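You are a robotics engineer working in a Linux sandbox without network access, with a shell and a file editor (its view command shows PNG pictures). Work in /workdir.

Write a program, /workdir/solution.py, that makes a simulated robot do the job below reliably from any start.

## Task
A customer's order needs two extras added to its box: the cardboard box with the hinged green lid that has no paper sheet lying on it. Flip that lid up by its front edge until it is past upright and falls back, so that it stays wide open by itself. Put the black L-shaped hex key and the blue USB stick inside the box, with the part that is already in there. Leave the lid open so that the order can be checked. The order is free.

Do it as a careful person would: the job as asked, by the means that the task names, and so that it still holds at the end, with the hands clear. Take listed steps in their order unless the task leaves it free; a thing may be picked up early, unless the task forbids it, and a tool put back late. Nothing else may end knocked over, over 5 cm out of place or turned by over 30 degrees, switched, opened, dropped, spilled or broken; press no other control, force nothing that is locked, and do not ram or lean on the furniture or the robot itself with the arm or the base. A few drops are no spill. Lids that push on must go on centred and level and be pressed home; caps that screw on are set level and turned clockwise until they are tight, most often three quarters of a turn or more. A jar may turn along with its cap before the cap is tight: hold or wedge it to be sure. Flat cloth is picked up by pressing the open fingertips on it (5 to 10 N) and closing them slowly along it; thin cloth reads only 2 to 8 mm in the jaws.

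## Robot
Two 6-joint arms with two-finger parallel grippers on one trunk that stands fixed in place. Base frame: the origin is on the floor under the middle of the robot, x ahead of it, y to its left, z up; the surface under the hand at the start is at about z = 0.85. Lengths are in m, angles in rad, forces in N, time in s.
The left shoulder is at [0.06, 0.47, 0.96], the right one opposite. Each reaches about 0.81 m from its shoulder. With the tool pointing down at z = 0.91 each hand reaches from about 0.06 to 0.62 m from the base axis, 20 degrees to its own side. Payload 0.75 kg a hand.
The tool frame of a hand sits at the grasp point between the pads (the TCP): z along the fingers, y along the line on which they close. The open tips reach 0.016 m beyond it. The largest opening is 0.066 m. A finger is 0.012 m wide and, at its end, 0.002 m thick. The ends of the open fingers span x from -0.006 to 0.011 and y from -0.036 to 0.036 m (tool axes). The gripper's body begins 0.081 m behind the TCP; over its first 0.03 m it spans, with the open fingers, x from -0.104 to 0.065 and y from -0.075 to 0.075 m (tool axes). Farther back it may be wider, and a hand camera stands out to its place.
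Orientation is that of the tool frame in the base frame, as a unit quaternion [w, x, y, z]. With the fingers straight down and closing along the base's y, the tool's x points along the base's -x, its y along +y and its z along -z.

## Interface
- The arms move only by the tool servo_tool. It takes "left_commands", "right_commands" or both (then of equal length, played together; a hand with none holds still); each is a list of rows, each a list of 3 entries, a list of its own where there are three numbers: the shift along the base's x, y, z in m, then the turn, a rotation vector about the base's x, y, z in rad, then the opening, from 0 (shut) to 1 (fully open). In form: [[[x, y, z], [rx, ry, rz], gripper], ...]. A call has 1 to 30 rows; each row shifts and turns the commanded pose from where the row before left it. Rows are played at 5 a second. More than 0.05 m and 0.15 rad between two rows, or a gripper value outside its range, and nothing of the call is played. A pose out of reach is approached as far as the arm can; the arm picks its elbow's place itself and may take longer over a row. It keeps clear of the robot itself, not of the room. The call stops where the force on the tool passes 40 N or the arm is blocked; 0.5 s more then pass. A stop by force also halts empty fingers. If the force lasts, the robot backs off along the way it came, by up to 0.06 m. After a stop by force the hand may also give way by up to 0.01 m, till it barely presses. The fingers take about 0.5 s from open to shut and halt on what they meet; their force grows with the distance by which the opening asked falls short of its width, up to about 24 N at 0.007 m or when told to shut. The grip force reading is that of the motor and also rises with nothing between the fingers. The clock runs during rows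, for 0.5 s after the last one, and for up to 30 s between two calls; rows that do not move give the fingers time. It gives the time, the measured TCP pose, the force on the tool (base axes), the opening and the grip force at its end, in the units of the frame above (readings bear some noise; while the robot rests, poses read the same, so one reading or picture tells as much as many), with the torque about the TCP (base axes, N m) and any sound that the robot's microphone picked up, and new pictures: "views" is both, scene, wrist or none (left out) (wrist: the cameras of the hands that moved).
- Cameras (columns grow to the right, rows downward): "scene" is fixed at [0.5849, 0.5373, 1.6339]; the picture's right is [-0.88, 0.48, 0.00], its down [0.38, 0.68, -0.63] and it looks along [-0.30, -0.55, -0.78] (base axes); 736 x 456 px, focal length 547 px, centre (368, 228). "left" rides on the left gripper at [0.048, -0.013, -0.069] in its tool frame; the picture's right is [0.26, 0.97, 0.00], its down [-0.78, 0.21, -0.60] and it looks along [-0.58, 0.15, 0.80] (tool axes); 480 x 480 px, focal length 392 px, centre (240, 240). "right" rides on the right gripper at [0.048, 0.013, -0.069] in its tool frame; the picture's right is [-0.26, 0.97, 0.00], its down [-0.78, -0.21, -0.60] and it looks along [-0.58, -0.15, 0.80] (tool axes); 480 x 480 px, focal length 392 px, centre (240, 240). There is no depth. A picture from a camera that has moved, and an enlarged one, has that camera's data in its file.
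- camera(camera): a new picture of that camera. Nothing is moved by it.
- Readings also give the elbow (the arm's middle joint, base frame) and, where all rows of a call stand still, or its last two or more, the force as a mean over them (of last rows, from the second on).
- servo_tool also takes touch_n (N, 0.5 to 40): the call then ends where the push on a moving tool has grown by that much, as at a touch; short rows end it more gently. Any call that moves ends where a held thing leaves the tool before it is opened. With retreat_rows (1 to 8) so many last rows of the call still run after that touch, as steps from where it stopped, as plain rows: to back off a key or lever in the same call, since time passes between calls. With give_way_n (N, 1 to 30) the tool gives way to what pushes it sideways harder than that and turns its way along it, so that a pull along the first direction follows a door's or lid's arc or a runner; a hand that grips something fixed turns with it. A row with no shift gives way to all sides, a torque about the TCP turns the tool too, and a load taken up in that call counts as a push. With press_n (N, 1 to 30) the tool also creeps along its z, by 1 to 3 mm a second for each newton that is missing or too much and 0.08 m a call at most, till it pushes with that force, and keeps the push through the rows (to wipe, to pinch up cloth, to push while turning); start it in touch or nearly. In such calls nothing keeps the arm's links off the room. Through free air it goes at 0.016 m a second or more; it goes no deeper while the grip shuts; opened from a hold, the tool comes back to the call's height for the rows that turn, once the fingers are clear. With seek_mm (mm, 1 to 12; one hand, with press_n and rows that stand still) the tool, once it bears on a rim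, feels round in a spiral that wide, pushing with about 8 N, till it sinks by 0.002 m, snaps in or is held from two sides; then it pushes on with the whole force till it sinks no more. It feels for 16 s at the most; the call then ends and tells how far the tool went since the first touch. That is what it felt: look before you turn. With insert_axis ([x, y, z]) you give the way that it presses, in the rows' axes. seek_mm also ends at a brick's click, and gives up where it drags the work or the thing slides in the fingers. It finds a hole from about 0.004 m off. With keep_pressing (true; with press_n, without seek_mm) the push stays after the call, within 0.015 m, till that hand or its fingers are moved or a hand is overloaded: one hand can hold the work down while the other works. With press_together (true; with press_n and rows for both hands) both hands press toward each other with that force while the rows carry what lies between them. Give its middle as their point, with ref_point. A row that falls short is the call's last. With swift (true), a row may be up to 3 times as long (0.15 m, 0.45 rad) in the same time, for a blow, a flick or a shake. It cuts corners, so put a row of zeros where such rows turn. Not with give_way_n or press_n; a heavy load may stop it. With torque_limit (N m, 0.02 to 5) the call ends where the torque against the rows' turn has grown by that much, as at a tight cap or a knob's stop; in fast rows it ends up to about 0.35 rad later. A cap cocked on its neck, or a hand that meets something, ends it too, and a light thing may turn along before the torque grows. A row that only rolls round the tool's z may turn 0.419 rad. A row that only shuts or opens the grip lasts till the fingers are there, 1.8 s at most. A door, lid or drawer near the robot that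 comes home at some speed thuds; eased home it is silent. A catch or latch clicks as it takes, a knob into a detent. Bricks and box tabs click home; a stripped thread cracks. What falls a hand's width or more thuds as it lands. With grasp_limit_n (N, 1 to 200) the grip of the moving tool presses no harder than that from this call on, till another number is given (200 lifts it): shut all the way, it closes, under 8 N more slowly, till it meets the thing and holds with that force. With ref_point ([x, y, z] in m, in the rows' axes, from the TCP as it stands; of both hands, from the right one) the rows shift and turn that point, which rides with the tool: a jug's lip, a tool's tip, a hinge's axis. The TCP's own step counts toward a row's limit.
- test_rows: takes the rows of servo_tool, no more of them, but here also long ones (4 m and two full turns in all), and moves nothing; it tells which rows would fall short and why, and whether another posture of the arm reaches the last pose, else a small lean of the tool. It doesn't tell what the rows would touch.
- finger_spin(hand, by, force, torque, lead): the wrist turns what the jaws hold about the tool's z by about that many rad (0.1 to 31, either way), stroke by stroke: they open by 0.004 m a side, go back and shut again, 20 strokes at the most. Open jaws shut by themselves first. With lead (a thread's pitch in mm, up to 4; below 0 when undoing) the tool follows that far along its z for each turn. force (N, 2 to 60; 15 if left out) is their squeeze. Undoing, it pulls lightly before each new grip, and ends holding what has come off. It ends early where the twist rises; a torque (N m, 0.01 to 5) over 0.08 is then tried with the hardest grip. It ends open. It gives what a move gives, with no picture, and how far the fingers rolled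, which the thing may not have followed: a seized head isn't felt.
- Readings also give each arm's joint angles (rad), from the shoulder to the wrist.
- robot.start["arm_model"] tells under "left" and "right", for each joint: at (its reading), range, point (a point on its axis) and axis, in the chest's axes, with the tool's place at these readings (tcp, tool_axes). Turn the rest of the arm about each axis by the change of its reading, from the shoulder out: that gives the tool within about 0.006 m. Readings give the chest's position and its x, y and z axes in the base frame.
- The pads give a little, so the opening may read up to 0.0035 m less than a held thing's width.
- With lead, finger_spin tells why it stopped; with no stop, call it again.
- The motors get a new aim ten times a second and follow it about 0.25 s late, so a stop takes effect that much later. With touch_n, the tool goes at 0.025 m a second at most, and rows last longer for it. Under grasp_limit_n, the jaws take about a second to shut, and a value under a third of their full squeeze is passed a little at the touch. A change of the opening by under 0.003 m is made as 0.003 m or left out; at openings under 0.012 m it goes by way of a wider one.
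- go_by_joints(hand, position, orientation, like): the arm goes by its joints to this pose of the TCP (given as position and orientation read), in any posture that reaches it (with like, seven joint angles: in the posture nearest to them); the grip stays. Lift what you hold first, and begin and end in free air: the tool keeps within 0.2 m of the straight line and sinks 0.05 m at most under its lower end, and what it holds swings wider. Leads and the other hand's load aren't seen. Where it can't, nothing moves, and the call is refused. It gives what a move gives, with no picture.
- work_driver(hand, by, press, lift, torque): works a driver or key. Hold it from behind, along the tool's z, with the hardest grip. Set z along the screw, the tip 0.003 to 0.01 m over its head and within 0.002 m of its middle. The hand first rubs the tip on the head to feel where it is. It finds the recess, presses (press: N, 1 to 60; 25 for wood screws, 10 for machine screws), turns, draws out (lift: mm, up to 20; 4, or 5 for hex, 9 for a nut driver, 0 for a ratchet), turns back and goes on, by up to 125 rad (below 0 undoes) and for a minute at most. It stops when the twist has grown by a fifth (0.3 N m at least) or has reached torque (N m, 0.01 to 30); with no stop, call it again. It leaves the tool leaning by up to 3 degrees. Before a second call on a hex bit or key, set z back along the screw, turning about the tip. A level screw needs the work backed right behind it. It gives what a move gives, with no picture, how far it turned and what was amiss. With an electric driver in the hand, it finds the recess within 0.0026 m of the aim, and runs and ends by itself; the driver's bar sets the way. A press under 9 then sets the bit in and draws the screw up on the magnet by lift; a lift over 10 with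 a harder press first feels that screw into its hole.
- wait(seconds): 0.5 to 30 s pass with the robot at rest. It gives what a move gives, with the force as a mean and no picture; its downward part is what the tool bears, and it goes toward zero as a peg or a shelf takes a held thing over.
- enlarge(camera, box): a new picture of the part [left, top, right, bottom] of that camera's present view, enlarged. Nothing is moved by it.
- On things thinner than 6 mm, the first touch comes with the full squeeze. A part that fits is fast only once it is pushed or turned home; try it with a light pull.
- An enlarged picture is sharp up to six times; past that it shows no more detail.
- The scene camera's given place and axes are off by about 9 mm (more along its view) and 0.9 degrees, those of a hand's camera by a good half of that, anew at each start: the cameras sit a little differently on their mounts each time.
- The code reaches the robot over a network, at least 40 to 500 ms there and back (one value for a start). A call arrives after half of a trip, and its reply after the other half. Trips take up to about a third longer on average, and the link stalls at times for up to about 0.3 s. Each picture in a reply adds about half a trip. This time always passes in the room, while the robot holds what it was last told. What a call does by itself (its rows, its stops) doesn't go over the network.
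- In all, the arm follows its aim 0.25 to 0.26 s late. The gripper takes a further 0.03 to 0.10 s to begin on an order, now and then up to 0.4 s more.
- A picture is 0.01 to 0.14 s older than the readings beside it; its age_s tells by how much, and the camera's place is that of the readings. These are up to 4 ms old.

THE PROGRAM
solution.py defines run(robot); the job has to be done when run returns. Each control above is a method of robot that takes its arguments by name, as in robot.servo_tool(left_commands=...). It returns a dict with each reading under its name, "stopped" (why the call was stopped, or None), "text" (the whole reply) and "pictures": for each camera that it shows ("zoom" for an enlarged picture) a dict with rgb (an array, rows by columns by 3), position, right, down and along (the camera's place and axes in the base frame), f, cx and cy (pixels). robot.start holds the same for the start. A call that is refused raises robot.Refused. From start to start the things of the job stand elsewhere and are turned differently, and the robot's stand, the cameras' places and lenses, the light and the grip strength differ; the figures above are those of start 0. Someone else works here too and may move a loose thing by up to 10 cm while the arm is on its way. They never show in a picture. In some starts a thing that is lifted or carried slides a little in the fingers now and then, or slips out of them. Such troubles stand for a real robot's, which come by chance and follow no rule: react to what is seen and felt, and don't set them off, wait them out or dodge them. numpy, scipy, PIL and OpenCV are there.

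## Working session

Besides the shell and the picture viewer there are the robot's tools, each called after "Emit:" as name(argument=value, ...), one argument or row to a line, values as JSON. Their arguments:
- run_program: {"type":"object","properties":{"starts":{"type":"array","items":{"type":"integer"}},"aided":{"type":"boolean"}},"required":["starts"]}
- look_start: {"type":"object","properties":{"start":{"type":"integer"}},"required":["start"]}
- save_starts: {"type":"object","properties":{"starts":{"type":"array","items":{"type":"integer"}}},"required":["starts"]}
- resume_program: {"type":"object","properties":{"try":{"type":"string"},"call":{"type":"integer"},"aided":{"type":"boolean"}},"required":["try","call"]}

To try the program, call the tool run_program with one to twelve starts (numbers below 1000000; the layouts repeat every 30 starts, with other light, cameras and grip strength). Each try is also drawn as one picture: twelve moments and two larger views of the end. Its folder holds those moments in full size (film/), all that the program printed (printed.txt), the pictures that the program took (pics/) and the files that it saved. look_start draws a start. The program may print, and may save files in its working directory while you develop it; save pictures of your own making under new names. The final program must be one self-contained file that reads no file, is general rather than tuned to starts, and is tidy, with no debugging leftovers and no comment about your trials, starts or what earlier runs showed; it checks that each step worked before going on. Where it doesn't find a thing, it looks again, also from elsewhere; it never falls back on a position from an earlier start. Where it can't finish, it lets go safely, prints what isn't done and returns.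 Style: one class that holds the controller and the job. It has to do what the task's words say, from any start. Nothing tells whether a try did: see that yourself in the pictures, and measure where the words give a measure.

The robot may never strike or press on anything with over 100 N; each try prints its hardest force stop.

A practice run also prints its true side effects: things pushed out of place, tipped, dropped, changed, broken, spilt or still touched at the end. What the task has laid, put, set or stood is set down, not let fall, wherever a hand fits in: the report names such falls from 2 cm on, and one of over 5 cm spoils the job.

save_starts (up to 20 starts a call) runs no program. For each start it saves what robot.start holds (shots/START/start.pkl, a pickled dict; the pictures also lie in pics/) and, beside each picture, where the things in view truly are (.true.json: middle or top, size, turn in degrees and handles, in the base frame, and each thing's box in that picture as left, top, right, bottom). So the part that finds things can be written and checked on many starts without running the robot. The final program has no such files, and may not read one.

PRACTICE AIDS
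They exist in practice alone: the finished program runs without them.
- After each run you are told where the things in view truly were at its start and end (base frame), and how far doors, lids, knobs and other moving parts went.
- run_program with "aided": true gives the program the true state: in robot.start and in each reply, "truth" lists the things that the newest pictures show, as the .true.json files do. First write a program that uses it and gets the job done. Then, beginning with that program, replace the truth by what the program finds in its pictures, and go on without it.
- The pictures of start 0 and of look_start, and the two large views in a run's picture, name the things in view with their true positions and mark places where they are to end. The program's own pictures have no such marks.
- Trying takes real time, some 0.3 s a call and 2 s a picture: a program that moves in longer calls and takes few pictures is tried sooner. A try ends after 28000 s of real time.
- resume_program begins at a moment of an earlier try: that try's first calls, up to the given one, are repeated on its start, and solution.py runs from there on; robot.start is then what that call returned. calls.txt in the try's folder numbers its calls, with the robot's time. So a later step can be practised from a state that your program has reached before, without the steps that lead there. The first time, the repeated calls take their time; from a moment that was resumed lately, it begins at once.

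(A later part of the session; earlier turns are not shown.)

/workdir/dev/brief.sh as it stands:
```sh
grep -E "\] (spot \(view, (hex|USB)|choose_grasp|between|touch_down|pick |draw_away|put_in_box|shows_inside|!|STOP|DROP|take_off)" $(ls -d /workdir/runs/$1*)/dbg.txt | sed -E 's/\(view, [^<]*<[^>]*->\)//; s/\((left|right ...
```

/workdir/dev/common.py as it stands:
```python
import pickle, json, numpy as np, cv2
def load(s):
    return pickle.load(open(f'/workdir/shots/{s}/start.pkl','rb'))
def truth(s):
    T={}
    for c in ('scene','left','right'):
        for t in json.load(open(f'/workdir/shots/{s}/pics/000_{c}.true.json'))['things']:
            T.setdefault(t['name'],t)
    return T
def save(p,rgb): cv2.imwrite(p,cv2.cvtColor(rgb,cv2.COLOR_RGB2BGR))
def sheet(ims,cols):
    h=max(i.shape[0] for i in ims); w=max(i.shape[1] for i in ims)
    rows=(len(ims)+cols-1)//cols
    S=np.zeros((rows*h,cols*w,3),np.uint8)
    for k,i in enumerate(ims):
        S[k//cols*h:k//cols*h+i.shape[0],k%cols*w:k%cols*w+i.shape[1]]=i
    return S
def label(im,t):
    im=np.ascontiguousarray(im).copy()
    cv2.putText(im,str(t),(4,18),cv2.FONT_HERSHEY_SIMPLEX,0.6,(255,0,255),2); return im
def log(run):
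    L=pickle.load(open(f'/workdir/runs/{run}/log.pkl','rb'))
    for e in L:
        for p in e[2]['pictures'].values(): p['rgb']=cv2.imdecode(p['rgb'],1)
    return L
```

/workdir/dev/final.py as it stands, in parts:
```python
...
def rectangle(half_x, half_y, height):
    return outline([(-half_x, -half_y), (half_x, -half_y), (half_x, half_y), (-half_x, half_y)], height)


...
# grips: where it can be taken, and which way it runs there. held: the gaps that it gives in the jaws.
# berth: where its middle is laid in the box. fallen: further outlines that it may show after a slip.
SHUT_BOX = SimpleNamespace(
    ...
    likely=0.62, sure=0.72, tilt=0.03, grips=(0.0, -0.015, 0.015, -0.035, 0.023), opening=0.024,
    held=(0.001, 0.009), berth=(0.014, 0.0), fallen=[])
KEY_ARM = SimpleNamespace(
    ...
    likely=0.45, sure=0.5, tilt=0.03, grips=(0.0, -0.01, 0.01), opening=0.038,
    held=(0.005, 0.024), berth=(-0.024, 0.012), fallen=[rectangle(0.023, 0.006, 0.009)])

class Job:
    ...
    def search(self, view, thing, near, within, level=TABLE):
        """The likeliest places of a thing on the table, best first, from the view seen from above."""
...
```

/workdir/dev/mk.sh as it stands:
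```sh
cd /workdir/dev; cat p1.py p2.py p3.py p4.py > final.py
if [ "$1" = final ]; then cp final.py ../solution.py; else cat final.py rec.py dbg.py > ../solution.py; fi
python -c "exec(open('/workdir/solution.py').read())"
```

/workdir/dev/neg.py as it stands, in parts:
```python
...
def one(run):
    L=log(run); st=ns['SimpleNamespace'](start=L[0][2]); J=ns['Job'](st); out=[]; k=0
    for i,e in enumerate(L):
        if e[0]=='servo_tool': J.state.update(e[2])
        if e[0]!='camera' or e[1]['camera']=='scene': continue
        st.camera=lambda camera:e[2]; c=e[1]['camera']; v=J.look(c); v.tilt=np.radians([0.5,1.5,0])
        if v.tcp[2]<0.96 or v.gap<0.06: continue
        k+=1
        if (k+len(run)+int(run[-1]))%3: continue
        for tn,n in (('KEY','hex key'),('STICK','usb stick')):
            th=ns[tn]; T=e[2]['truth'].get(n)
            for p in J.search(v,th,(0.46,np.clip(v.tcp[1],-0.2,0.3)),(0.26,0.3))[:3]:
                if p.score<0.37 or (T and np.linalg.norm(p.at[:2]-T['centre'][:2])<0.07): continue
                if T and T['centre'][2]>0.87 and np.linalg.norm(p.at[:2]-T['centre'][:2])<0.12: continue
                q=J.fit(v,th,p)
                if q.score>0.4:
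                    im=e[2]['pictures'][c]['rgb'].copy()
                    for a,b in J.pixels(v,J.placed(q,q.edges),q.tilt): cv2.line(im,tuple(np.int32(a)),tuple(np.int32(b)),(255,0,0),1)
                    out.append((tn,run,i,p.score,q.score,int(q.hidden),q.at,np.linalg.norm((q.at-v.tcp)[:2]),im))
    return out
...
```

Emit:
run_program(
  starts=[61,63,66],
  aided=true,
)

```text
start 61: the program ran to its end; ended at 361 s after 258 calls; force stops 0; side effects: none; picture: runs/031_start61/film.png
truly, at the start (base frame, m): large stock box lid middle [0.356, 0.05, 0.91], turned to -0.0 degrees (shut 0.0, open 165.0); hex key middle [0.423, 0.312, 0.852], turned 24.0 degrees; usb stick middle [0.342, -0.282, 0.854], turned 43.0 degrees; large stock box middle [0.36, 0.05, 0.88], turned -90.0 degrees; rubber stamp middle [0.53, -0.09, 0.889], turned -82.0 degrees; kitchen scale tare button middle [0.527, 0.021, 0.869], slid to -0.0 (shut 0.0, open 0.002); ink pad middle [0.59, -0.19, 0.858], turned -94.0 degrees; pen middle [0.59, 0.22, 0.855], turned -10.0 degrees; kitchen scale middle [0.61, 0.08, 0.859], turned -87.0 degrees
truly, at the end (base frame, m): large stock box lid middle [0.49, 0.061, 0.928], turned to 165.0 degrees (shut 0.0, open 165.0); hex key middle [0.398, 0.038, 0.89], turned 87.0 degrees; large stock box top [0.378, 0.065, 0.852], turned -92.0 degrees; usb stick middle [0.355, 0.054, 0.892], turned -88.0 degrees; demo flyer middle [0.385, 0.47, 0.85], its own corners [[0.3, 0.373, 0.85], [0.448, 0.358, 0.85], [0.47, 0.567, 0.85], [0.322, 0.582, 0.85]], 100% lying open; rubber stamp middle [0.53, -0.09, 0.889], turned -82.0 degrees; index card middle [0.53, -0.37, 0.851], turned -85.0 degrees; lid middle [0.54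, -0.51, 1.06], turned -70.0 degrees; ink pad middle [0.59, -0.19, 0.858], turned -94.0 degrees; large guide block middle [0.378, 0.065, 0.87], turned -90.0 degrees; large stock box middle [0.378, 0.065, 0.88], turned -92.0 degrees; water bottle middle [0.54, -0.51, 0.956], turned -70.0 degrees; pen middle [0.59, 0.22, 0.855], turned -10.0 degrees; grey laptop right key middle [0.625, 0.373, 0.873], slid to -0.0 (shut 0.0, open 0.002); grey laptop down key middle [0.625, 0.391, 0.873], slid to -0.0 (shut 0.0, open 0.002); grey laptop up key middle [0.624, 0.409, 0.873], slid to -0.0 (shut 0.0, open 0.002)
truly, parts that move: large stock box lid turns from 0 (shut) to 165 (open) degrees: -0 at the start, -0 to 165 on the way, 165 at the end; kitchen scale tare button slides from 0 (shut) to 2 (open) mm: -0 at the start, -0 to -0 on the way, -0 at the end; grey laptop up key slides from 0 (shut) to 2 (open) mm: -0 at the start, -0 to -0 on the way, -0 at the end; grey laptop down key slides from 0 (shut) to 2 (open) mm: -0 at the start, -0 to -0 on the way, -0 at the end; grey laptop left key slides from 0 (shut) to 2 (open) mm: -0 at the start, -0 to -0 on the way, -0 at the end; grey laptop right key slides from 0 (shut) to 2 (open) mm: -0 at the start, -0 to -0 on the way, -0 at the end; grey laptop end key slides from 0 (shut) to 2 (open) mm: -0 at the start, -0 to -0 on the way, -0 at the end; grey laptop shift key slides from 0 (shut) to 2 (open) mm: -0 at the start, -0 to -0 on the way, -0 at the end

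start 63: the program ran to its end; ended at 322 s after 195 calls; force stops 0; side effects: none; picture: runs/031_start63/film.png
truly, at the start (base frame, m): large stock box lid middle [0.356, 0.05, 0.91], turned to -0.0 degrees (shut 0.0, open 165.0); hex key middle [0.35, 0.249, 0.852], turned 103.0 degrees; usb stick middle [0.345, -0.117, 0.854], turned -44.0 degrees; large stock box middle [0.36, 0.05, 0.88], turned -90.0 degrees; rubber stamp middle [0.53, -0.09, 0.889], turned -82.0 degrees; kitchen scale tare button middle [0.527, 0.021, 0.869], slid to -0.0 (shut 0.0, open 0.002); demo flyer middle [0.385, 0.47, 0.85], its own corners [[0.3, 0.373, 0.85], [0.448, 0.358, 0.85], [0.47, 0.567, 0.85], [0.322, 0.582, 0.85]], 100% lying open; pen middle [0.59, 0.22, 0.855], turned -10.0 degrees; ink pad middle [0.59, -0.19, 0.858], turned -94.0 degrees; kitchen scale middle [0.61, 0.08, 0.859], turned -87.0 degrees; grey laptop right key middle [0.625, 0.373, 0.873], slid to -0.0 (shut 0.0, open 0.002)
truly, at the end (base frame, m): large stock box lid middle [0.486, 0.082, 0.928], turned to 165.0 degrees (shut 0.0, open 165.0); hex key middle [0.383, 0.113, 0.89], turned -76.0 degrees; large stock box top [0.373, 0.076, 0.852], turned -87.0 degrees; usb stick middle [0.353, 0.06, 0.892], turned -86.0 degrees; demo flyer middle [0.385, 0.47, 0.85], its own corners [[0.3, 0.373, 0.85], [0.448, 0.358, 0.85], [0.47, 0.567, 0.85], [0.322, 0.582, 0.85]], 100% lying open; rubber stamp middle [0.53, -0.09, 0.889], turned -82.0 degrees; index card middle [0.53, -0.37, 0.851], turned -85.0 degrees; ink pad middle [0.59, -0.19, 0.858], turned -94.0 degrees; large stock box middle [0.373, 0.076, 0.88], turned -87.0 degrees; large guide block middle [0.374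, 0.071, 0.87], turned -85.0 degrees; grey laptop right key middle [0.625, 0.373, 0.873], slid to -0.0 (shut 0.0, open 0.002); grey laptop down key middle [0.625, 0.391, 0.873], slid to -0.0 (shut 0.0, open 0.002); pen middle [0.59, 0.22, 0.855], turned -10.0 degrees; water bottle middle [0.54, -0.51, 0.956], turned -70.0 degrees; grey laptop end key middle [0.642, 0.373, 0.873], slid to -0.0 (shut 0.0, open 0.002); kitchen scale tare button middle [0.527, 0.021, 0.869], slid to -0.0 (shut 0.0, open 0.002)
truly, parts that move: large stock box lid turns from 0 (shut) to 165 (open) degrees: -0 at the start, -0 to 165 on the way, 165 at the end; kitchen scale tare button slides from 0 (shut) to 2 (open) mm: -0 at the start, -0 to -0 on the way, -0 at the end; grey laptop right key slides from 0 (shut) to 2 (open) mm: -0 at the start, -0 to -0 on the way, -0 at the end; grey laptop up key slides from 0 (shut) to 2 (open) mm: -0 at the start, -0 to -0 on the way, -0 at the end; grey laptop down key slides from 0 (shut) to 2 (open) mm: -0 at the start, -0 to -0 on the way, -0 at the end; grey laptop left key slides from 0 (shut) to 2 (open) mm: -0 at the start, -0 to -0 on the way, -0 at the end; grey laptop ctrl key slides from 0 (shut) to 2 (open) mm: -0 at the start, -0 to -0 on the way, -0 at the end; grey laptop alt key slides from 0 (shut) to 2 (open) mm: -0 at the start, -0 to -0 on the way, -0 at the end

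start 66: the program ran to its end; ended at 539 s after 334 calls; force stops 0; side effects: none; picture: runs/031_start66/film.png
truly, at the start (base frame, m): large stock box lid middle [0.356, 0.1, 0.91], turned to -0.0 degrees (shut 0.0, open 165.0); hex key middle [0.408, 0.285, 0.852], turned -46.0 degrees; usb stick middle [0.308, -0.219, 0.854], turned 169.0 degrees; large stock box middle [0.36, 0.1, 0.88], turned -90.0 degrees; kitchen scale tare button middle [0.527, 0.071, 0.869], slid to -0.0 (shut 0.0, open 0.002); rubber stamp middle [0.53, -0.04, 0.889], turned -82.0 degrees; pen middle [0.59, 0.27, 0.855], turned -10.0 degrees; kitchen scale middle [0.61, 0.13, 0.859], turned -87.0 degrees; ink pad middle [0.59, -0.14, 0.858], turned -94.0 degrees; demo flyer middle [0.385, 0.52, 0.85], its own corners [[0.3, 0.423, 0.85], [0.448, 0.408, 0.85], [0.47, 0.617, 0.85], [0.322, 0.632, 0.85]], 100% lying open
truly, at the end (base frame, m): large stock box lid middle [0.486, 0.106, 0.929], turned to 165.0 degrees (shut 0.0, open 165.0); hex key middle [0.397, 0.079, 0.89], turned 91.0 degrees; large stock box top [0.373, 0.103, 0.852], turned -89.0 degrees; usb stick middle [0.344, 0.093, 0.892], turned -89.0 degrees; demo flyer middle [0.385, 0.52, 0.85], its own corners [[0.3, 0.423, 0.85], [0.448, 0.408, 0.85], [0.47, 0.617, 0.85], [0.322, 0.632, 0.85]], 100% lying open; lid middle [0.54, -0.46, 1.06], turned -70.0 degrees; index card middle [0.53, -0.32, 0.851], turned -85.0 degrees; rubber stamp middle [0.53, -0.04, 0.889], turned -82.0 degrees; ink pad middle [0.59, -0.14, 0.858], turned -94.0 degrees; large stock box middle [0.373, 0.103, 0.88], turned -89.0 degrees; large guide block middle [0.371, 0.102, 0.87], turned -87.0 degrees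; pen middle [0.59, 0.27, 0.855], turned -10.0 degrees; grey laptop right key middle [0.625, 0.423, 0.873], slid to -0.0 (shut 0.0, open 0.002); water bottle middle [0.54, -0.46, 0.956], turned -70.0 degrees; grey laptop end key middle [0.642, 0.423, 0.873], slid to -0.0 (shut 0.0, open 0.002); grey laptop shift key middle [0.642, 0.457, 0.873], slid to -0.0 (shut 0.0, open 0.002)
truly, parts that move: large stock box lid turns from 0 (shut) to 165 (open) degrees: -0 at the start, -0 to 165 on the way, 165 at the end; kitchen scale tare button slides from 0 (shut) to 2 (open) mm: -0 at the start, -0 to -0 on the way, -0 at the end; grey laptop right key slides from 0 (shut) to 2 (open) mm: -0 at the start, -0 to -0 on the way, -0 at the end; grey laptop down key slides from 0 (shut) to 2 (open) mm: -0 at the start, -0 to -0 on the way, -0 at the end; grey laptop up key slides from 0 (shut) to 2 (open) mm: -0 at the start, -0 to -0 on the way, -0 at the end; grey laptop end key slides from 0 (shut) to 2 (open) mm: -0 at the start, -0 to -0 on the way, -0 at the end; grey laptop shift key slides from 0 (shut) to 2 (open) mm: -0 at the start, -0 to -0 on the way, -0 at the end; grey laptop pgdn key slides from 0 (shut) to 2 (open) mm: -0 at the start, -0 to -0 on the way, -0 at the end
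```

```bash
cd /workdir; cat > dev/laysum.py <<'P'
import re,sys,glob
for d in sorted(glob.glob('/workdir/runs/'+sys.argv[1]+'*')):
    print('==',d.split('/')[-1],open(d+'/printed.txt').read()[:200].strip()); n='hex'; o=[]
    def rel(l):
        b=[float(x) for x in re.search(r' box\[(.*?)\]',l)[1].split()]; m=re.search(n+r'\[(.*?)\]t(\S+)',l); p=[float(x) for x in m[1].split()]
        return f'({p[0]-b[0]:.0f},{p[1]-b[1]:.0f},{p[2]:.0f} t{m[2]} box {b[0]:.0f},{b[1]:.0f})'
    w=False
    for l in open(d+'/dbg.txt'):
        i=l[1:].split()[0]
        if '> pack' in l: n='hex' if 'hex' in l else 'usb'
        if 'DROP' in l: o.append('\n '+i+' '+n); w=True
        elif w and '] open_box' in l: o.append(rel(l)); w=False
        elif '] draw_away' in l: o.append(i+':drew'); w=True
        elif '] take_off_wall' in l: o.append(i+':took'); w=True
        elif '] pick ' in l: o.append(i+':pick'+re.search(r'gap (\S+)',l)[1])
        elif '] spot (view, '+('hex' if n=='hex' else 'USB') in l and 'None' in l: o.append('?')
        elif '] ! ' in l: o.append(i+':'+l.split('! ')[1][:36].strip())
        elif 'STOP' in l: o.append(i+':'+l.split('STOP')[1][:60])
    print(' '.join(o))
P
python dev/laysum.py 031
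```

```text
== 031_start61 
40:pick4.6 
 58 hex (9,139,852 t0 box 372,37) 73:pick the fingers missed the hex key 93:pick4.6 
 112 hex (-10,125,852 t0 box 373,31) 130:drew (72,176,852 t0 box 373,31) 148:pick4.8 179:pick16.8 
 195 usb (14,-129,854 t0 box 377,49) 208:pick16.8 
 225 usb (18,-115,854 t0 box 379,64) 242:pick17.5
== 031_start63 
39:pick4.7 
 48 hex (27,120,852 t0 box 371,48) 63:pick4.7 
 72 hex (4,102,852 t0 box 372,47) 91:pick4.6 95: stopped in row 6 (left hand): the held thing left the tool; 95:carry the hex key slipped out of the 95:put_in_box the hex key slipped out o 116:pick16.9 
 134 usb (4,-127,854 t0 box 372,61) 148:pick16.9 
 166 usb (22,-121,854 t0 box 373,76) 180:pick16.9
== 031_start66 
38:pick4.6 
 53 hex (-15,133,852 t0 box 371,91) 67:pick the fingers missed the hex key 85:drew (-18,178,852 t0 box 371,87) 104:pick4.6 
 122 hex (-3,112,852 t0 box 371,78) 139:drew (-3,113,852 t0 box 371,77) 156:drew (-3,113,852 t0 box 371,77) 177:drew (-2,153,852 t0 box 371,76) 195:pick4.6 227:pick16.7 
 244 usb (-2,-125,854 t0 box 376,92) 262:pick17.2 
 280 usb (-18,-115,854 t0 box 379,107) 301:drew (-14,-155,854 t0 box 379,107) 317:pick16.9
```

```bash
cd /workdir/dev; python mkres.py 027_start61 STICK 215
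```

```text
([0.3832, 0.0429, 0.8469], -7.0) [0.37010000000000004, -0.0555, 0.9475]
```

Emit:
resume_program(
  try="027_start61",
  call=215,
  aided=true,
)

```text
start 61: the program ran to its end; ended at 444 s after 89 calls; force stops 0; side effects: usb stick was dropped, not set down; hex key was let fall 5 cm into its place; usb stick was let fall 6 cm into its place; picture: runs/032_start61/film.png
truly, at the start (base frame, m): large stock box lid middle [0.356, 0.05, 0.91], turned to -0.0 degrees (shut 0.0, open 165.0); hex key middle [0.423, 0.312, 0.852], turned 24.0 degrees; usb stick middle [0.342, -0.282, 0.854], turned 43.0 degrees; large stock box middle [0.36, 0.05, 0.88], turned -90.0 degrees; rubber stamp middle [0.53, -0.09, 0.889], turned -82.0 degrees; kitchen scale tare button middle [0.527, 0.021, 0.869], slid to -0.0 (shut 0.0, open 0.002); ink pad middle [0.59, -0.19, 0.858], turned -94.0 degrees; pen middle [0.59, 0.22, 0.855], turned -10.0 degrees; kitchen scale middle [0.61, 0.08, 0.859], turned -87.0 degrees
truly, at the end (base frame, m): large stock box lid middle [0.492, 0.036, 0.928], turned to 165.0 degrees (shut 0.0, open 165.0); hex key middle [0.386, 0.103, 0.854], turned 4.0 degrees; large stock box top [0.38, 0.048, 0.852], turned -96.0 degrees; usb stick middle [0.381, -0.096, 0.859], turned 110.0 degrees; demo flyer middle [0.385, 0.47, 0.85], its own corners [[0.3, 0.373, 0.85], [0.448, 0.358, 0.85], [0.47, 0.567, 0.85], [0.322, 0.582, 0.85]], 100% lying open; lid middle [0.54, -0.51, 1.06], turned -70.0 degrees; index card middle [0.53, -0.37, 0.851], turned -85.0 degrees; rubber stamp middle [0.53, -0.09, 0.889], turned -82.0 degrees; ink pad middle [0.59, -0.19, 0.858], turned -94.0 degrees; water bottle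 middle [0.54, -0.51, 0.956], turned -70.0 degrees; grey laptop right key middle [0.625, 0.373, 0.873], slid to -0.0 (shut 0.0, open 0.002); pen middle [0.59, 0.22, 0.855], turned -10.0 degrees; large guide block middle [0.38, 0.048, 0.87], turned -94.0 degrees; large stock box middle [0.38, 0.048, 0.88], turned -96.0 degrees; grey laptop end key middle [0.642, 0.373, 0.873], slid to -0.0 (shut 0.0, open 0.002); grey laptop shift key middle [0.642, 0.407, 0.873], slid to -0.0 (shut 0.0, open 0.002)
truly, parts that move: large stock box lid turns from 0 (shut) to 165 (open) degrees: -0 at the start, -0 to 165 on the way, 165 at the end; kitchen scale tare button slides from 0 (shut) to 2 (open) mm: -0 at the start, -0 to -0 on the way, -0 at the end; grey laptop up key slides from 0 (shut) to 2 (open) mm: -0 at the start, -0 to -0 on the way, -0 at the end; grey laptop down key slides from 0 (shut) to 2 (open) mm: -0 at the start, -0 to -0 on the way, -0 at the end; grey laptop left key slides from 0 (shut) to 2 (open) mm: -0 at the start, -0 to -0 on the way, -0 at the end; grey laptop right key slides from 0 (shut) to 2 (open) mm: -0 at the start, -0 to -0 on the way, -0 at the end; grey laptop end key slides from 0 (shut) to 2 (open) mm: -0 at the start, -0 to -0 on the way, -0 at the end; grey laptop shift key slides from 0 (shut) to 2 (open) mm: -0 at the start, -0 to -0 on the way, -0 at the end
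Not done: pack: the USB stick shows neither on the table nor in the box.
```

```bash
cd /workdir; bash dev/brief.sh 032; cd dev; sed -e 's/J=ns\[.Job.\](st); out=\[\]; k=0/J=ns["Job"](st); out=[]; k=0; J.lifted.add("USB stick")/' -e "s/(('KEY','hex key'),('STICK','usb stick'))/(('STICK','usb stick'),)/" neg.py > neg2.py; python neg2.py 019 026 027 031 | head -8
```

```text
[5 327s] shows_inside (USB stick) -> False  
[6 327s] choose_grasp (right, 0.038) -> along -0.01 room 1.3 R[ 22.9 -27.2  40.1]  
[8 329s] spot  -> <[ 382.  -110.1  846.9] yaw 108 s 0.66 h 0>  
[8 329s] choose_grasp (right, 0.038) -> along 0.0 room 14.6 R[  0.   -0.  107.8]  
[10 331s] spot (view, USB stick, <[ 382.  -110.1  846.9] yaw 108 s 0.66 h 0>) -> None  
[10 331s] choose_grasp (right, 0.038) -> along 0.0 room 14.6 R[  0.   -0.  107.8]  
[12 332s] spot (view, USB stick, <[ 382.  -110.1  846.9] yaw 108 s 0.66 h 0>) -> <[ 383.5 -105.9  846.7] yaw 109 s 0.59 h 0>  
[12 332s] choose_grasp (right, 0.038) -> along 0.0 room 10.9 R[  0.   -0.  108.5]  
[14 334s] spot (view, USB stick, <[ 383.5 -105.9  846.7] yaw 109 s 0.59 h 0>) -> <[ 384.7 -108.2  848.8] yaw 108 s 0.53 h 0>  
[14 334s] choose_grasp (right, 0.038, 0) -> along 0.0 room 12.4 R[  0.   -0.  107.6]  
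[17 337s] between_fingers (view, USB stick, <[ 384.7 -108.2  848.8] yaw 108 s 0.53 h 0>) -> None  
[17 337s] ! pick the USB stick is no longer where it was  box[380.  48.] lid 165.0 hex[386. 103. 854.]t180 usb[381. -96. 859.]t90
[23 344s] shows_inside (USB stick) -> False  
[24 344s] choose_grasp (right, 0.038) -> along 0.0 room 12.7 R[  0.   -0.  107.6]  
[26 347s] spot (view, USB stick, <[ 384.7 -108.2  848.8] yaw 108 s 0.53 h 0>) -> None  
[26 347s] choose_grasp (right, 0.038) -> along 0.0 room 12.7 R[  0.   -0.  107.6]  
[28 349s] spot (view, USB stick, <[ 384.7 -108.2  848.8] yaw 108 s 0.53 h 0>) -> <[ 385.6 -107.6  847.1] yaw 108 s 0.58 h 0>  
[28 349s] choose_grasp (right, 0.038) -> along 0.0 room 11.6 R[  0.   -0.  108.4]  
[30 350s] spot (view, USB stick, <[ 385.6 -107.6  847.1] yaw 108 s 0.58 h 0>) -> None  
[30 350s] choose_grasp (right, 0.038) -> along 0.0 room 11.6 R[  0.   -0.  108.4]  
[32 352s] spot (view, USB stick, <[ 385.6 -107.6  847.1] yaw 108 s 0.58 h 0>) -> <[ 383.9 -105.9  840.5] yaw 109 s 0.64 h 0>  
[34 354s] choose_grasp (right, 0.038) -> along 0.0 room 18.1 R[  0.  -0. 108.]  
[36 356s] spot  -> None  
[36 356s] choose_grasp (right, 0.038) -> along 0.0 room 18.1 R[  0.  -0. 108.]  
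[38 357s] spot  -> <[ 386.4 -107.5  849.7] yaw 108 s 0.59 h 0>  
[38 357s] choose_grasp (right, 0.038) -> along 0.0 room 11.6 R[  0.   -0.  108.2]  
[40 359s] spot (view, USB stick, <[ 386.4 -107.5  849.7] yaw 108 s 0.59 h 0>) -> None  
[40 359s] choose_grasp (right, 0.038) -> along 0.0 room 11.6 R[  0.   -0.  108.2]  
[42 360s] spot (view, USB stick, <[ 386.4 -107.5  849.7] yaw 108 s 0.59 h 0>) -> <[ 383.2 -106.   841.4] yaw 109 s 0.64 h 0>  
[43 363s] choose_grasp (left, 0.038) -> along 0.0 room 31.9 R[ -1.7  -7.8 -12. ]  
[45 366s] spot  -> None  
[45 366s] choose_grasp (left, 0.038) -> along 0.0 room 31.9 R[ -1.7  -7.8 -12. ]  
[47 368s] spot  -> None  
[49 371s] choose_grasp (left, 0.038) -> along 0.0 room 25.3 R[-0.8 -8.  -6. ]  
[51 374s] spot  -> None  
[51 374s] choose_grasp (left, 0.038) -> along 0.0 room 25.3 R[-0.8 -8.  -6. ]  
[53 376s] spot  -> <[546.8 226.3 845.2] yaw 167 s 0.65 h 0>  
[53 376s] choose_grasp (left, 0.038) -> along 0.0 room 35.2 R[  0.   -0.  -13.1]  
[55 378s] spot (view, USB stick, <[546.8 226.3 845.2] yaw 167 s 0.65 h 0>) -> None  
[55 378s] choose_grasp (left, 0.038) -> along 0.0 room 35.2 R[  0.   -0.  -13.1]  
[57 379s] spot (view, USB stick, <[546.8 226.3 845.2] yaw 167 s 0.65 h 0>) -> None  
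[88 441s] ! pack the USB stick shows neither on the table nor in the box  box[380.  48.] lid 165.0 hex[386. 103. 854.]t180 usb[381. -96. 859.]t90
STICK 027_start64 214 rough 0.44 fit 0.75 h3 [532. 244. 850.] d 0.24
STICK 019_start62 73 rough 0.44 fit 0.73 h3 [476. 249. 850.] d 0.24
STICK 026_start39 9 rough 0.41 fit 0.72 h1 [530. 262. 851.] d 0.36
STICK 019_start69 9 rough 0.45 fit 0.70 h0 [572. 268. 849.] d 0.40
STICK 027_start63 588 rough 0.48 fit 0.67 h0 [547. 219. 853.] d 0.28
STICK 027_start63 464 rough 0.44 fit 0.66 h0 [547. 219. 854.] d 0.28
STICK 027_start63 340 rough 0.55 fit 0.66 h0 [547. 221. 854.] d 0.28
STICK 027_start63 458 rough 0.59 fit 0.65 h0 [544. 226. 853.] d 0.27
```

```bash
cd /workdir; python - <<'P'
import sys; sys.path.insert(0,'dev')
from common import *
L=log('032_start61')
ims=[]
for i in (8,10,14,17,53,55):
    for c,p in L[i][2]['pictures'].items(): ims.append(label(cv2.resize(p['rgb'],(400,400),interpolation=cv2.INTER_AREA),f'{i} {c}'))
save('v/e61.png',sheet(ims,3))
P
```

```text
(no output)
```

View /workdir/v/e61.png

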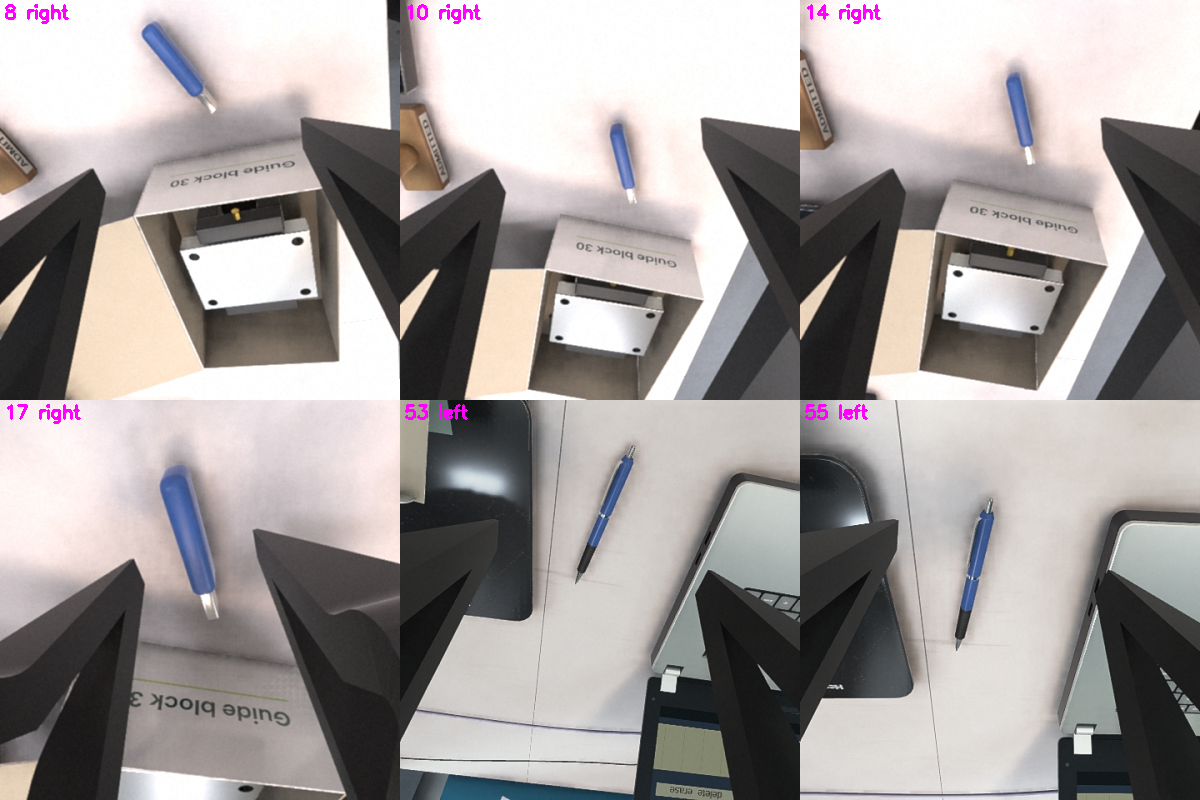

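```bash
cd /workdir/dev; cp old/v2/p3.py p3.py; python - <<'P'
def sub(f,a,b):
    s=open(f).read(); assert s.count(a)==1,(f,a,s.count(a)); open(f,'w').write(s.replace(a,b))
sub('p1.py'," fallen: further outlines that it may show after a slip.","")
sub('p1.py',", fallen=[])",")")
sub('p1.py',", fallen=[rectangle(0.023, 0.006, 0.009)])",")")
P
bash mk.sh final; cat old/v2/p?.py | diff - final.py; awk 'length>120' final.py; python -m pyflakes final.py 2>&1 | head; grep -c "^class " final.py; wc -l final.py
```

```text
87c87
<     likely=0.62, sure=0.72, tilt=0.03, grips=(0.0, -0.015, 0.015, -0.035), opening=0.024,
---
>     likely=0.62, sure=0.72, tilt=0.03, grips=(0.0, -0.015, 0.015, -0.035, 0.023), opening=0.024,
689c689,690
<         return min(np.maximum(low - points, points - high).max(axis=1).min() for low, high in blocks)
---
>         doubt = [0.004, 0.004, 0]
>         return min((np.maximum(low - points, points - high) - doubt).max(axis=1).min() for low, high in blocks)
691,693c692,701
<     def choose_grasp(self, hand, thing, place, attempt=0):
<         """The most upright grasp that is in reach and clear of the box: how far along, the yaw, the axes."""
<         options = []
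---
>     def from_wall(self, point):
>         """How far a point lies outside the box, and the direction that leads away from the wall there."""
>         local = self.local(self.box, point)[:2]
>         beyond = np.abs(local) - (BOX_X, BOX_Y)
>         k = np.argmax(beyond)
>         return beyond[k], about_z(self.box.yaw)[:, k] * np.sign(local[k])
> 
>     def choose_grasp(self, hand, thing, place, gap, attempt=0):
>         """The most upright way of setting the fingers on a thing that is in reach and clear of the box."""
>         best = SimpleNamespace(cost=np.inf)
706,709c714,719
<                 if cost < min([option[0] for option in options], default=np.inf):
<                     cost += 40 * max(0.006 - self.clearance(tcp, tool, thing.opening), 0)
<                     options.append((cost, along, yaw, tool))
<         return min(options, key=lambda option: option[0])[1:]
---
>                 if cost < best.cost:
>                     room = self.clearance(tcp, tool, gap)
>                     cost += 40 * max(0.006 - room, 0) + 100 * max(0.002 - room, 0)
>                     if cost < best.cost:
>                         best = SimpleNamespace(cost=cost, along=along, yaw=yaw, axes=tool, room=room)
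>         return best
717c727,730
<             yaw = self.choose_grasp(hand, thing, lead)[1]
---
>             yaw = self.choose_grasp(hand, thing, lead, thing.opening).yaw
>             distance, outward = self.from_wall(lead.at)
>             if distance < 0.035:  # only a look from outside gets past the wall
>                 yaw = np.clip(np.arctan2(-outward[1], -outward[0]), -1.75, 1.75)
738a752,765
>     def draw_away(self, hand, thing, place):
>         """Set the fingertips on a thing that lies against the box, and draw it out to where it can be taken."""
>         gap, outward = 0.008, self.from_wall(place.at)[1]
>         grasp = self.choose_grasp(hand, thing, place, gap)
>         tool = turn(-self.arms[hand].tilt) @ grasp.axes
>         tcp = np.r_[self.placed(place, [grasp.along, 0, 0])[:2], TABLE] - grasp.axes @ TIP
>         self.arms[hand].opening = gap / FULL_GAP
>         for out, height in ((0.025, 0.11), (0.025, 0.025), (0, 0.016)):
>             point = tcp + out * outward + height * UP
>             self.move(hand, point, self.reaching(hand, point, tool), within=0.003, step=0.02)
>         self.touch_down(hand)
>         self.go(hand, self.pose(hand)[0] + 0.045 * outward, step=0.008, press_n=3, insert_axis=[0, 0, -1])
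>         self.rise(hand, 0.135)
> 
741,743c768,770
<         along, _, axes = self.choose_grasp(hand, thing, place, attempt)
<         tool = turn(-self.arms[hand].tilt) @ axes
<         lowest = -min((axes @ [x, side * thing.opening / 2, 0.016])[2] for x in (0, 0.01) for side in (-1, 1))
---
>         grasp = self.choose_grasp(hand, thing, place, thing.opening, attempt)
>         tool = turn(-self.arms[hand].tilt) @ grasp.axes
>         lowest = -min((grasp.axes @ [x, side * thing.opening / 2, 0.016])[2] for x in (0, 0.01) for side in (-1, 1))
746c773
<             return self.placed(place, [along, 0, 0]) - (axes @ TIP) * [1, 1, 0] + (lowest + height) * UP
---
>             return self.placed(place, [grasp.along, 0, 0]) - (grasp.axes @ TIP) * [1, 1, 0] + (lowest + height) * UP
895c922,923
<                 if np.all(np.abs(self.local(self.box, place.at)[:2]) < (BOX_X, BOX_Y)):
---
>                 distance = self.from_wall(place.at)[0]
>                 if distance < -0.008:
897c925,928
<                 if place.view.hand == hand:
---
>                 hand, before = place.view.hand, hand
>                 if distance < 0.035 and self.choose_grasp(hand, thing, place, thing.opening, attempt).room < 0.006:
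>                     self.draw_away(hand, thing, place)
>                 elif hand == before:
899d929
<                 hand = place.view.hand
python3.13: No module named pyflakes
1
959 final.py
```

```bash
cd /workdir; python - <<'P'
import ast,re,collections
s=open('solution.py').read(); t=ast.parse(s)
words=collections.Counter(re.findall(r'[A-Za-z_]\w*',s))
names=[n.name for n in ast.walk(t) if isinstance(n,ast.FunctionDef)]+[n.id for n in ast.walk(t) if isinstance(n,ast.Name) and isinstance(n.ctx,ast.Store)]+[a.asname or a.name for n in ast.walk(t) if isinstance(n,(ast.Import,ast.ImportFrom)) for a in n.names]
print('used once:',sorted({n for n in names if words[n]<2}))
for f in ast.walk(t):
    if isinstance(f,ast.FunctionDef):
        st={n.id for n in ast.walk(f) if isinstance(n,ast.Name) and isinstance(n.ctx,ast.Store)}|{a.arg for a in f.args.args}
        ld={n.id for n in ast.walk(f) if isinstance(n,ast.Name) and isinstance(n.ctx,ast.Load)}
        if st-ld-{'_','self'}: print(f.name,st-ld-{'_','self'})
print([l for l in s.split('\n') if re.search(r'open\(|truth|pickle|print\(',l)])
P
grep -n "#" solution.py | cut -c1-150 | grep -v -- "-----"; cmp solution.py dev/final.py; cp solution.py dev/solution_v3.py
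```

```text
used once: ['__init__']
['            print(f"Not done: {name}: {trouble}.")', '            print(f"Not done: putting the {KEY.name} and the {STICK.name} into the box.")']
16:PLAY = np.array([2, 14, 7, 2.5, 3.5, 3]) * 1e-3  # how far each joint trails its aim
18:HAND = 0.2  # from the wrist to the TCP
19:REACH = 0.572  # from the shoulder to the wrist, with the elbow still bent
20:TIP = np.array([0.0047, 0.0, 0.016])  # middle of the fingers' ends, tool axes
21:HOOK = np.array([-0.0003, 0.0, 0.016])  # the edge of their ends that leads when they lean
24:BOX_X, BOX_Y, BOX_Z = 0.0555, 0.084, 0.061  # half depth, half width, height
26:PART_TOP = 0.038  # the part in the box, above the table
27:LIFT, SWING, WIDE_OPEN = 58, 158, 148  # degrees: the lid is drawn up, is carried over, counts as open
29:SURVEY = ((0.22, 0.14, 0.0), (0.22, 0.32, 0.0), (0.4, 0.24, -1.2), (0.3, 0.2, 1.0), (0.2, 0.05, -0.4))  # x, y, yaw
31:DARK, GREEN, BLUE, TAN = range(4)  # colour channels of a view
73:# forms: the outline, lying either way up. channels, contrast: what sets it off. grid, inside, outside:
74:# where the search samples it. width: of its thickest part. yaws: the turns to try. likely, sure: the
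75:# scores that a search and a fit must reach. tilt: how far a fit may correct the hand's tilt.
76:# grips: where it can be taken, and which way it runs there. held: the gaps that it gives in the jaws.
77:# berth: where its middle is laid in the box.
365:        if thing in (KEY, STICK):  # they lie on the pale table, so a dark or blue surround speaks against them
536:        if thing is SHUT_BOX:  # a sheet that lies on a lid hides its green
598:        # The box gives way a little, and keeps the lid's edge against the fingertips.
729:            if distance < 0.035:  # only a look from outside gets past the wall
```

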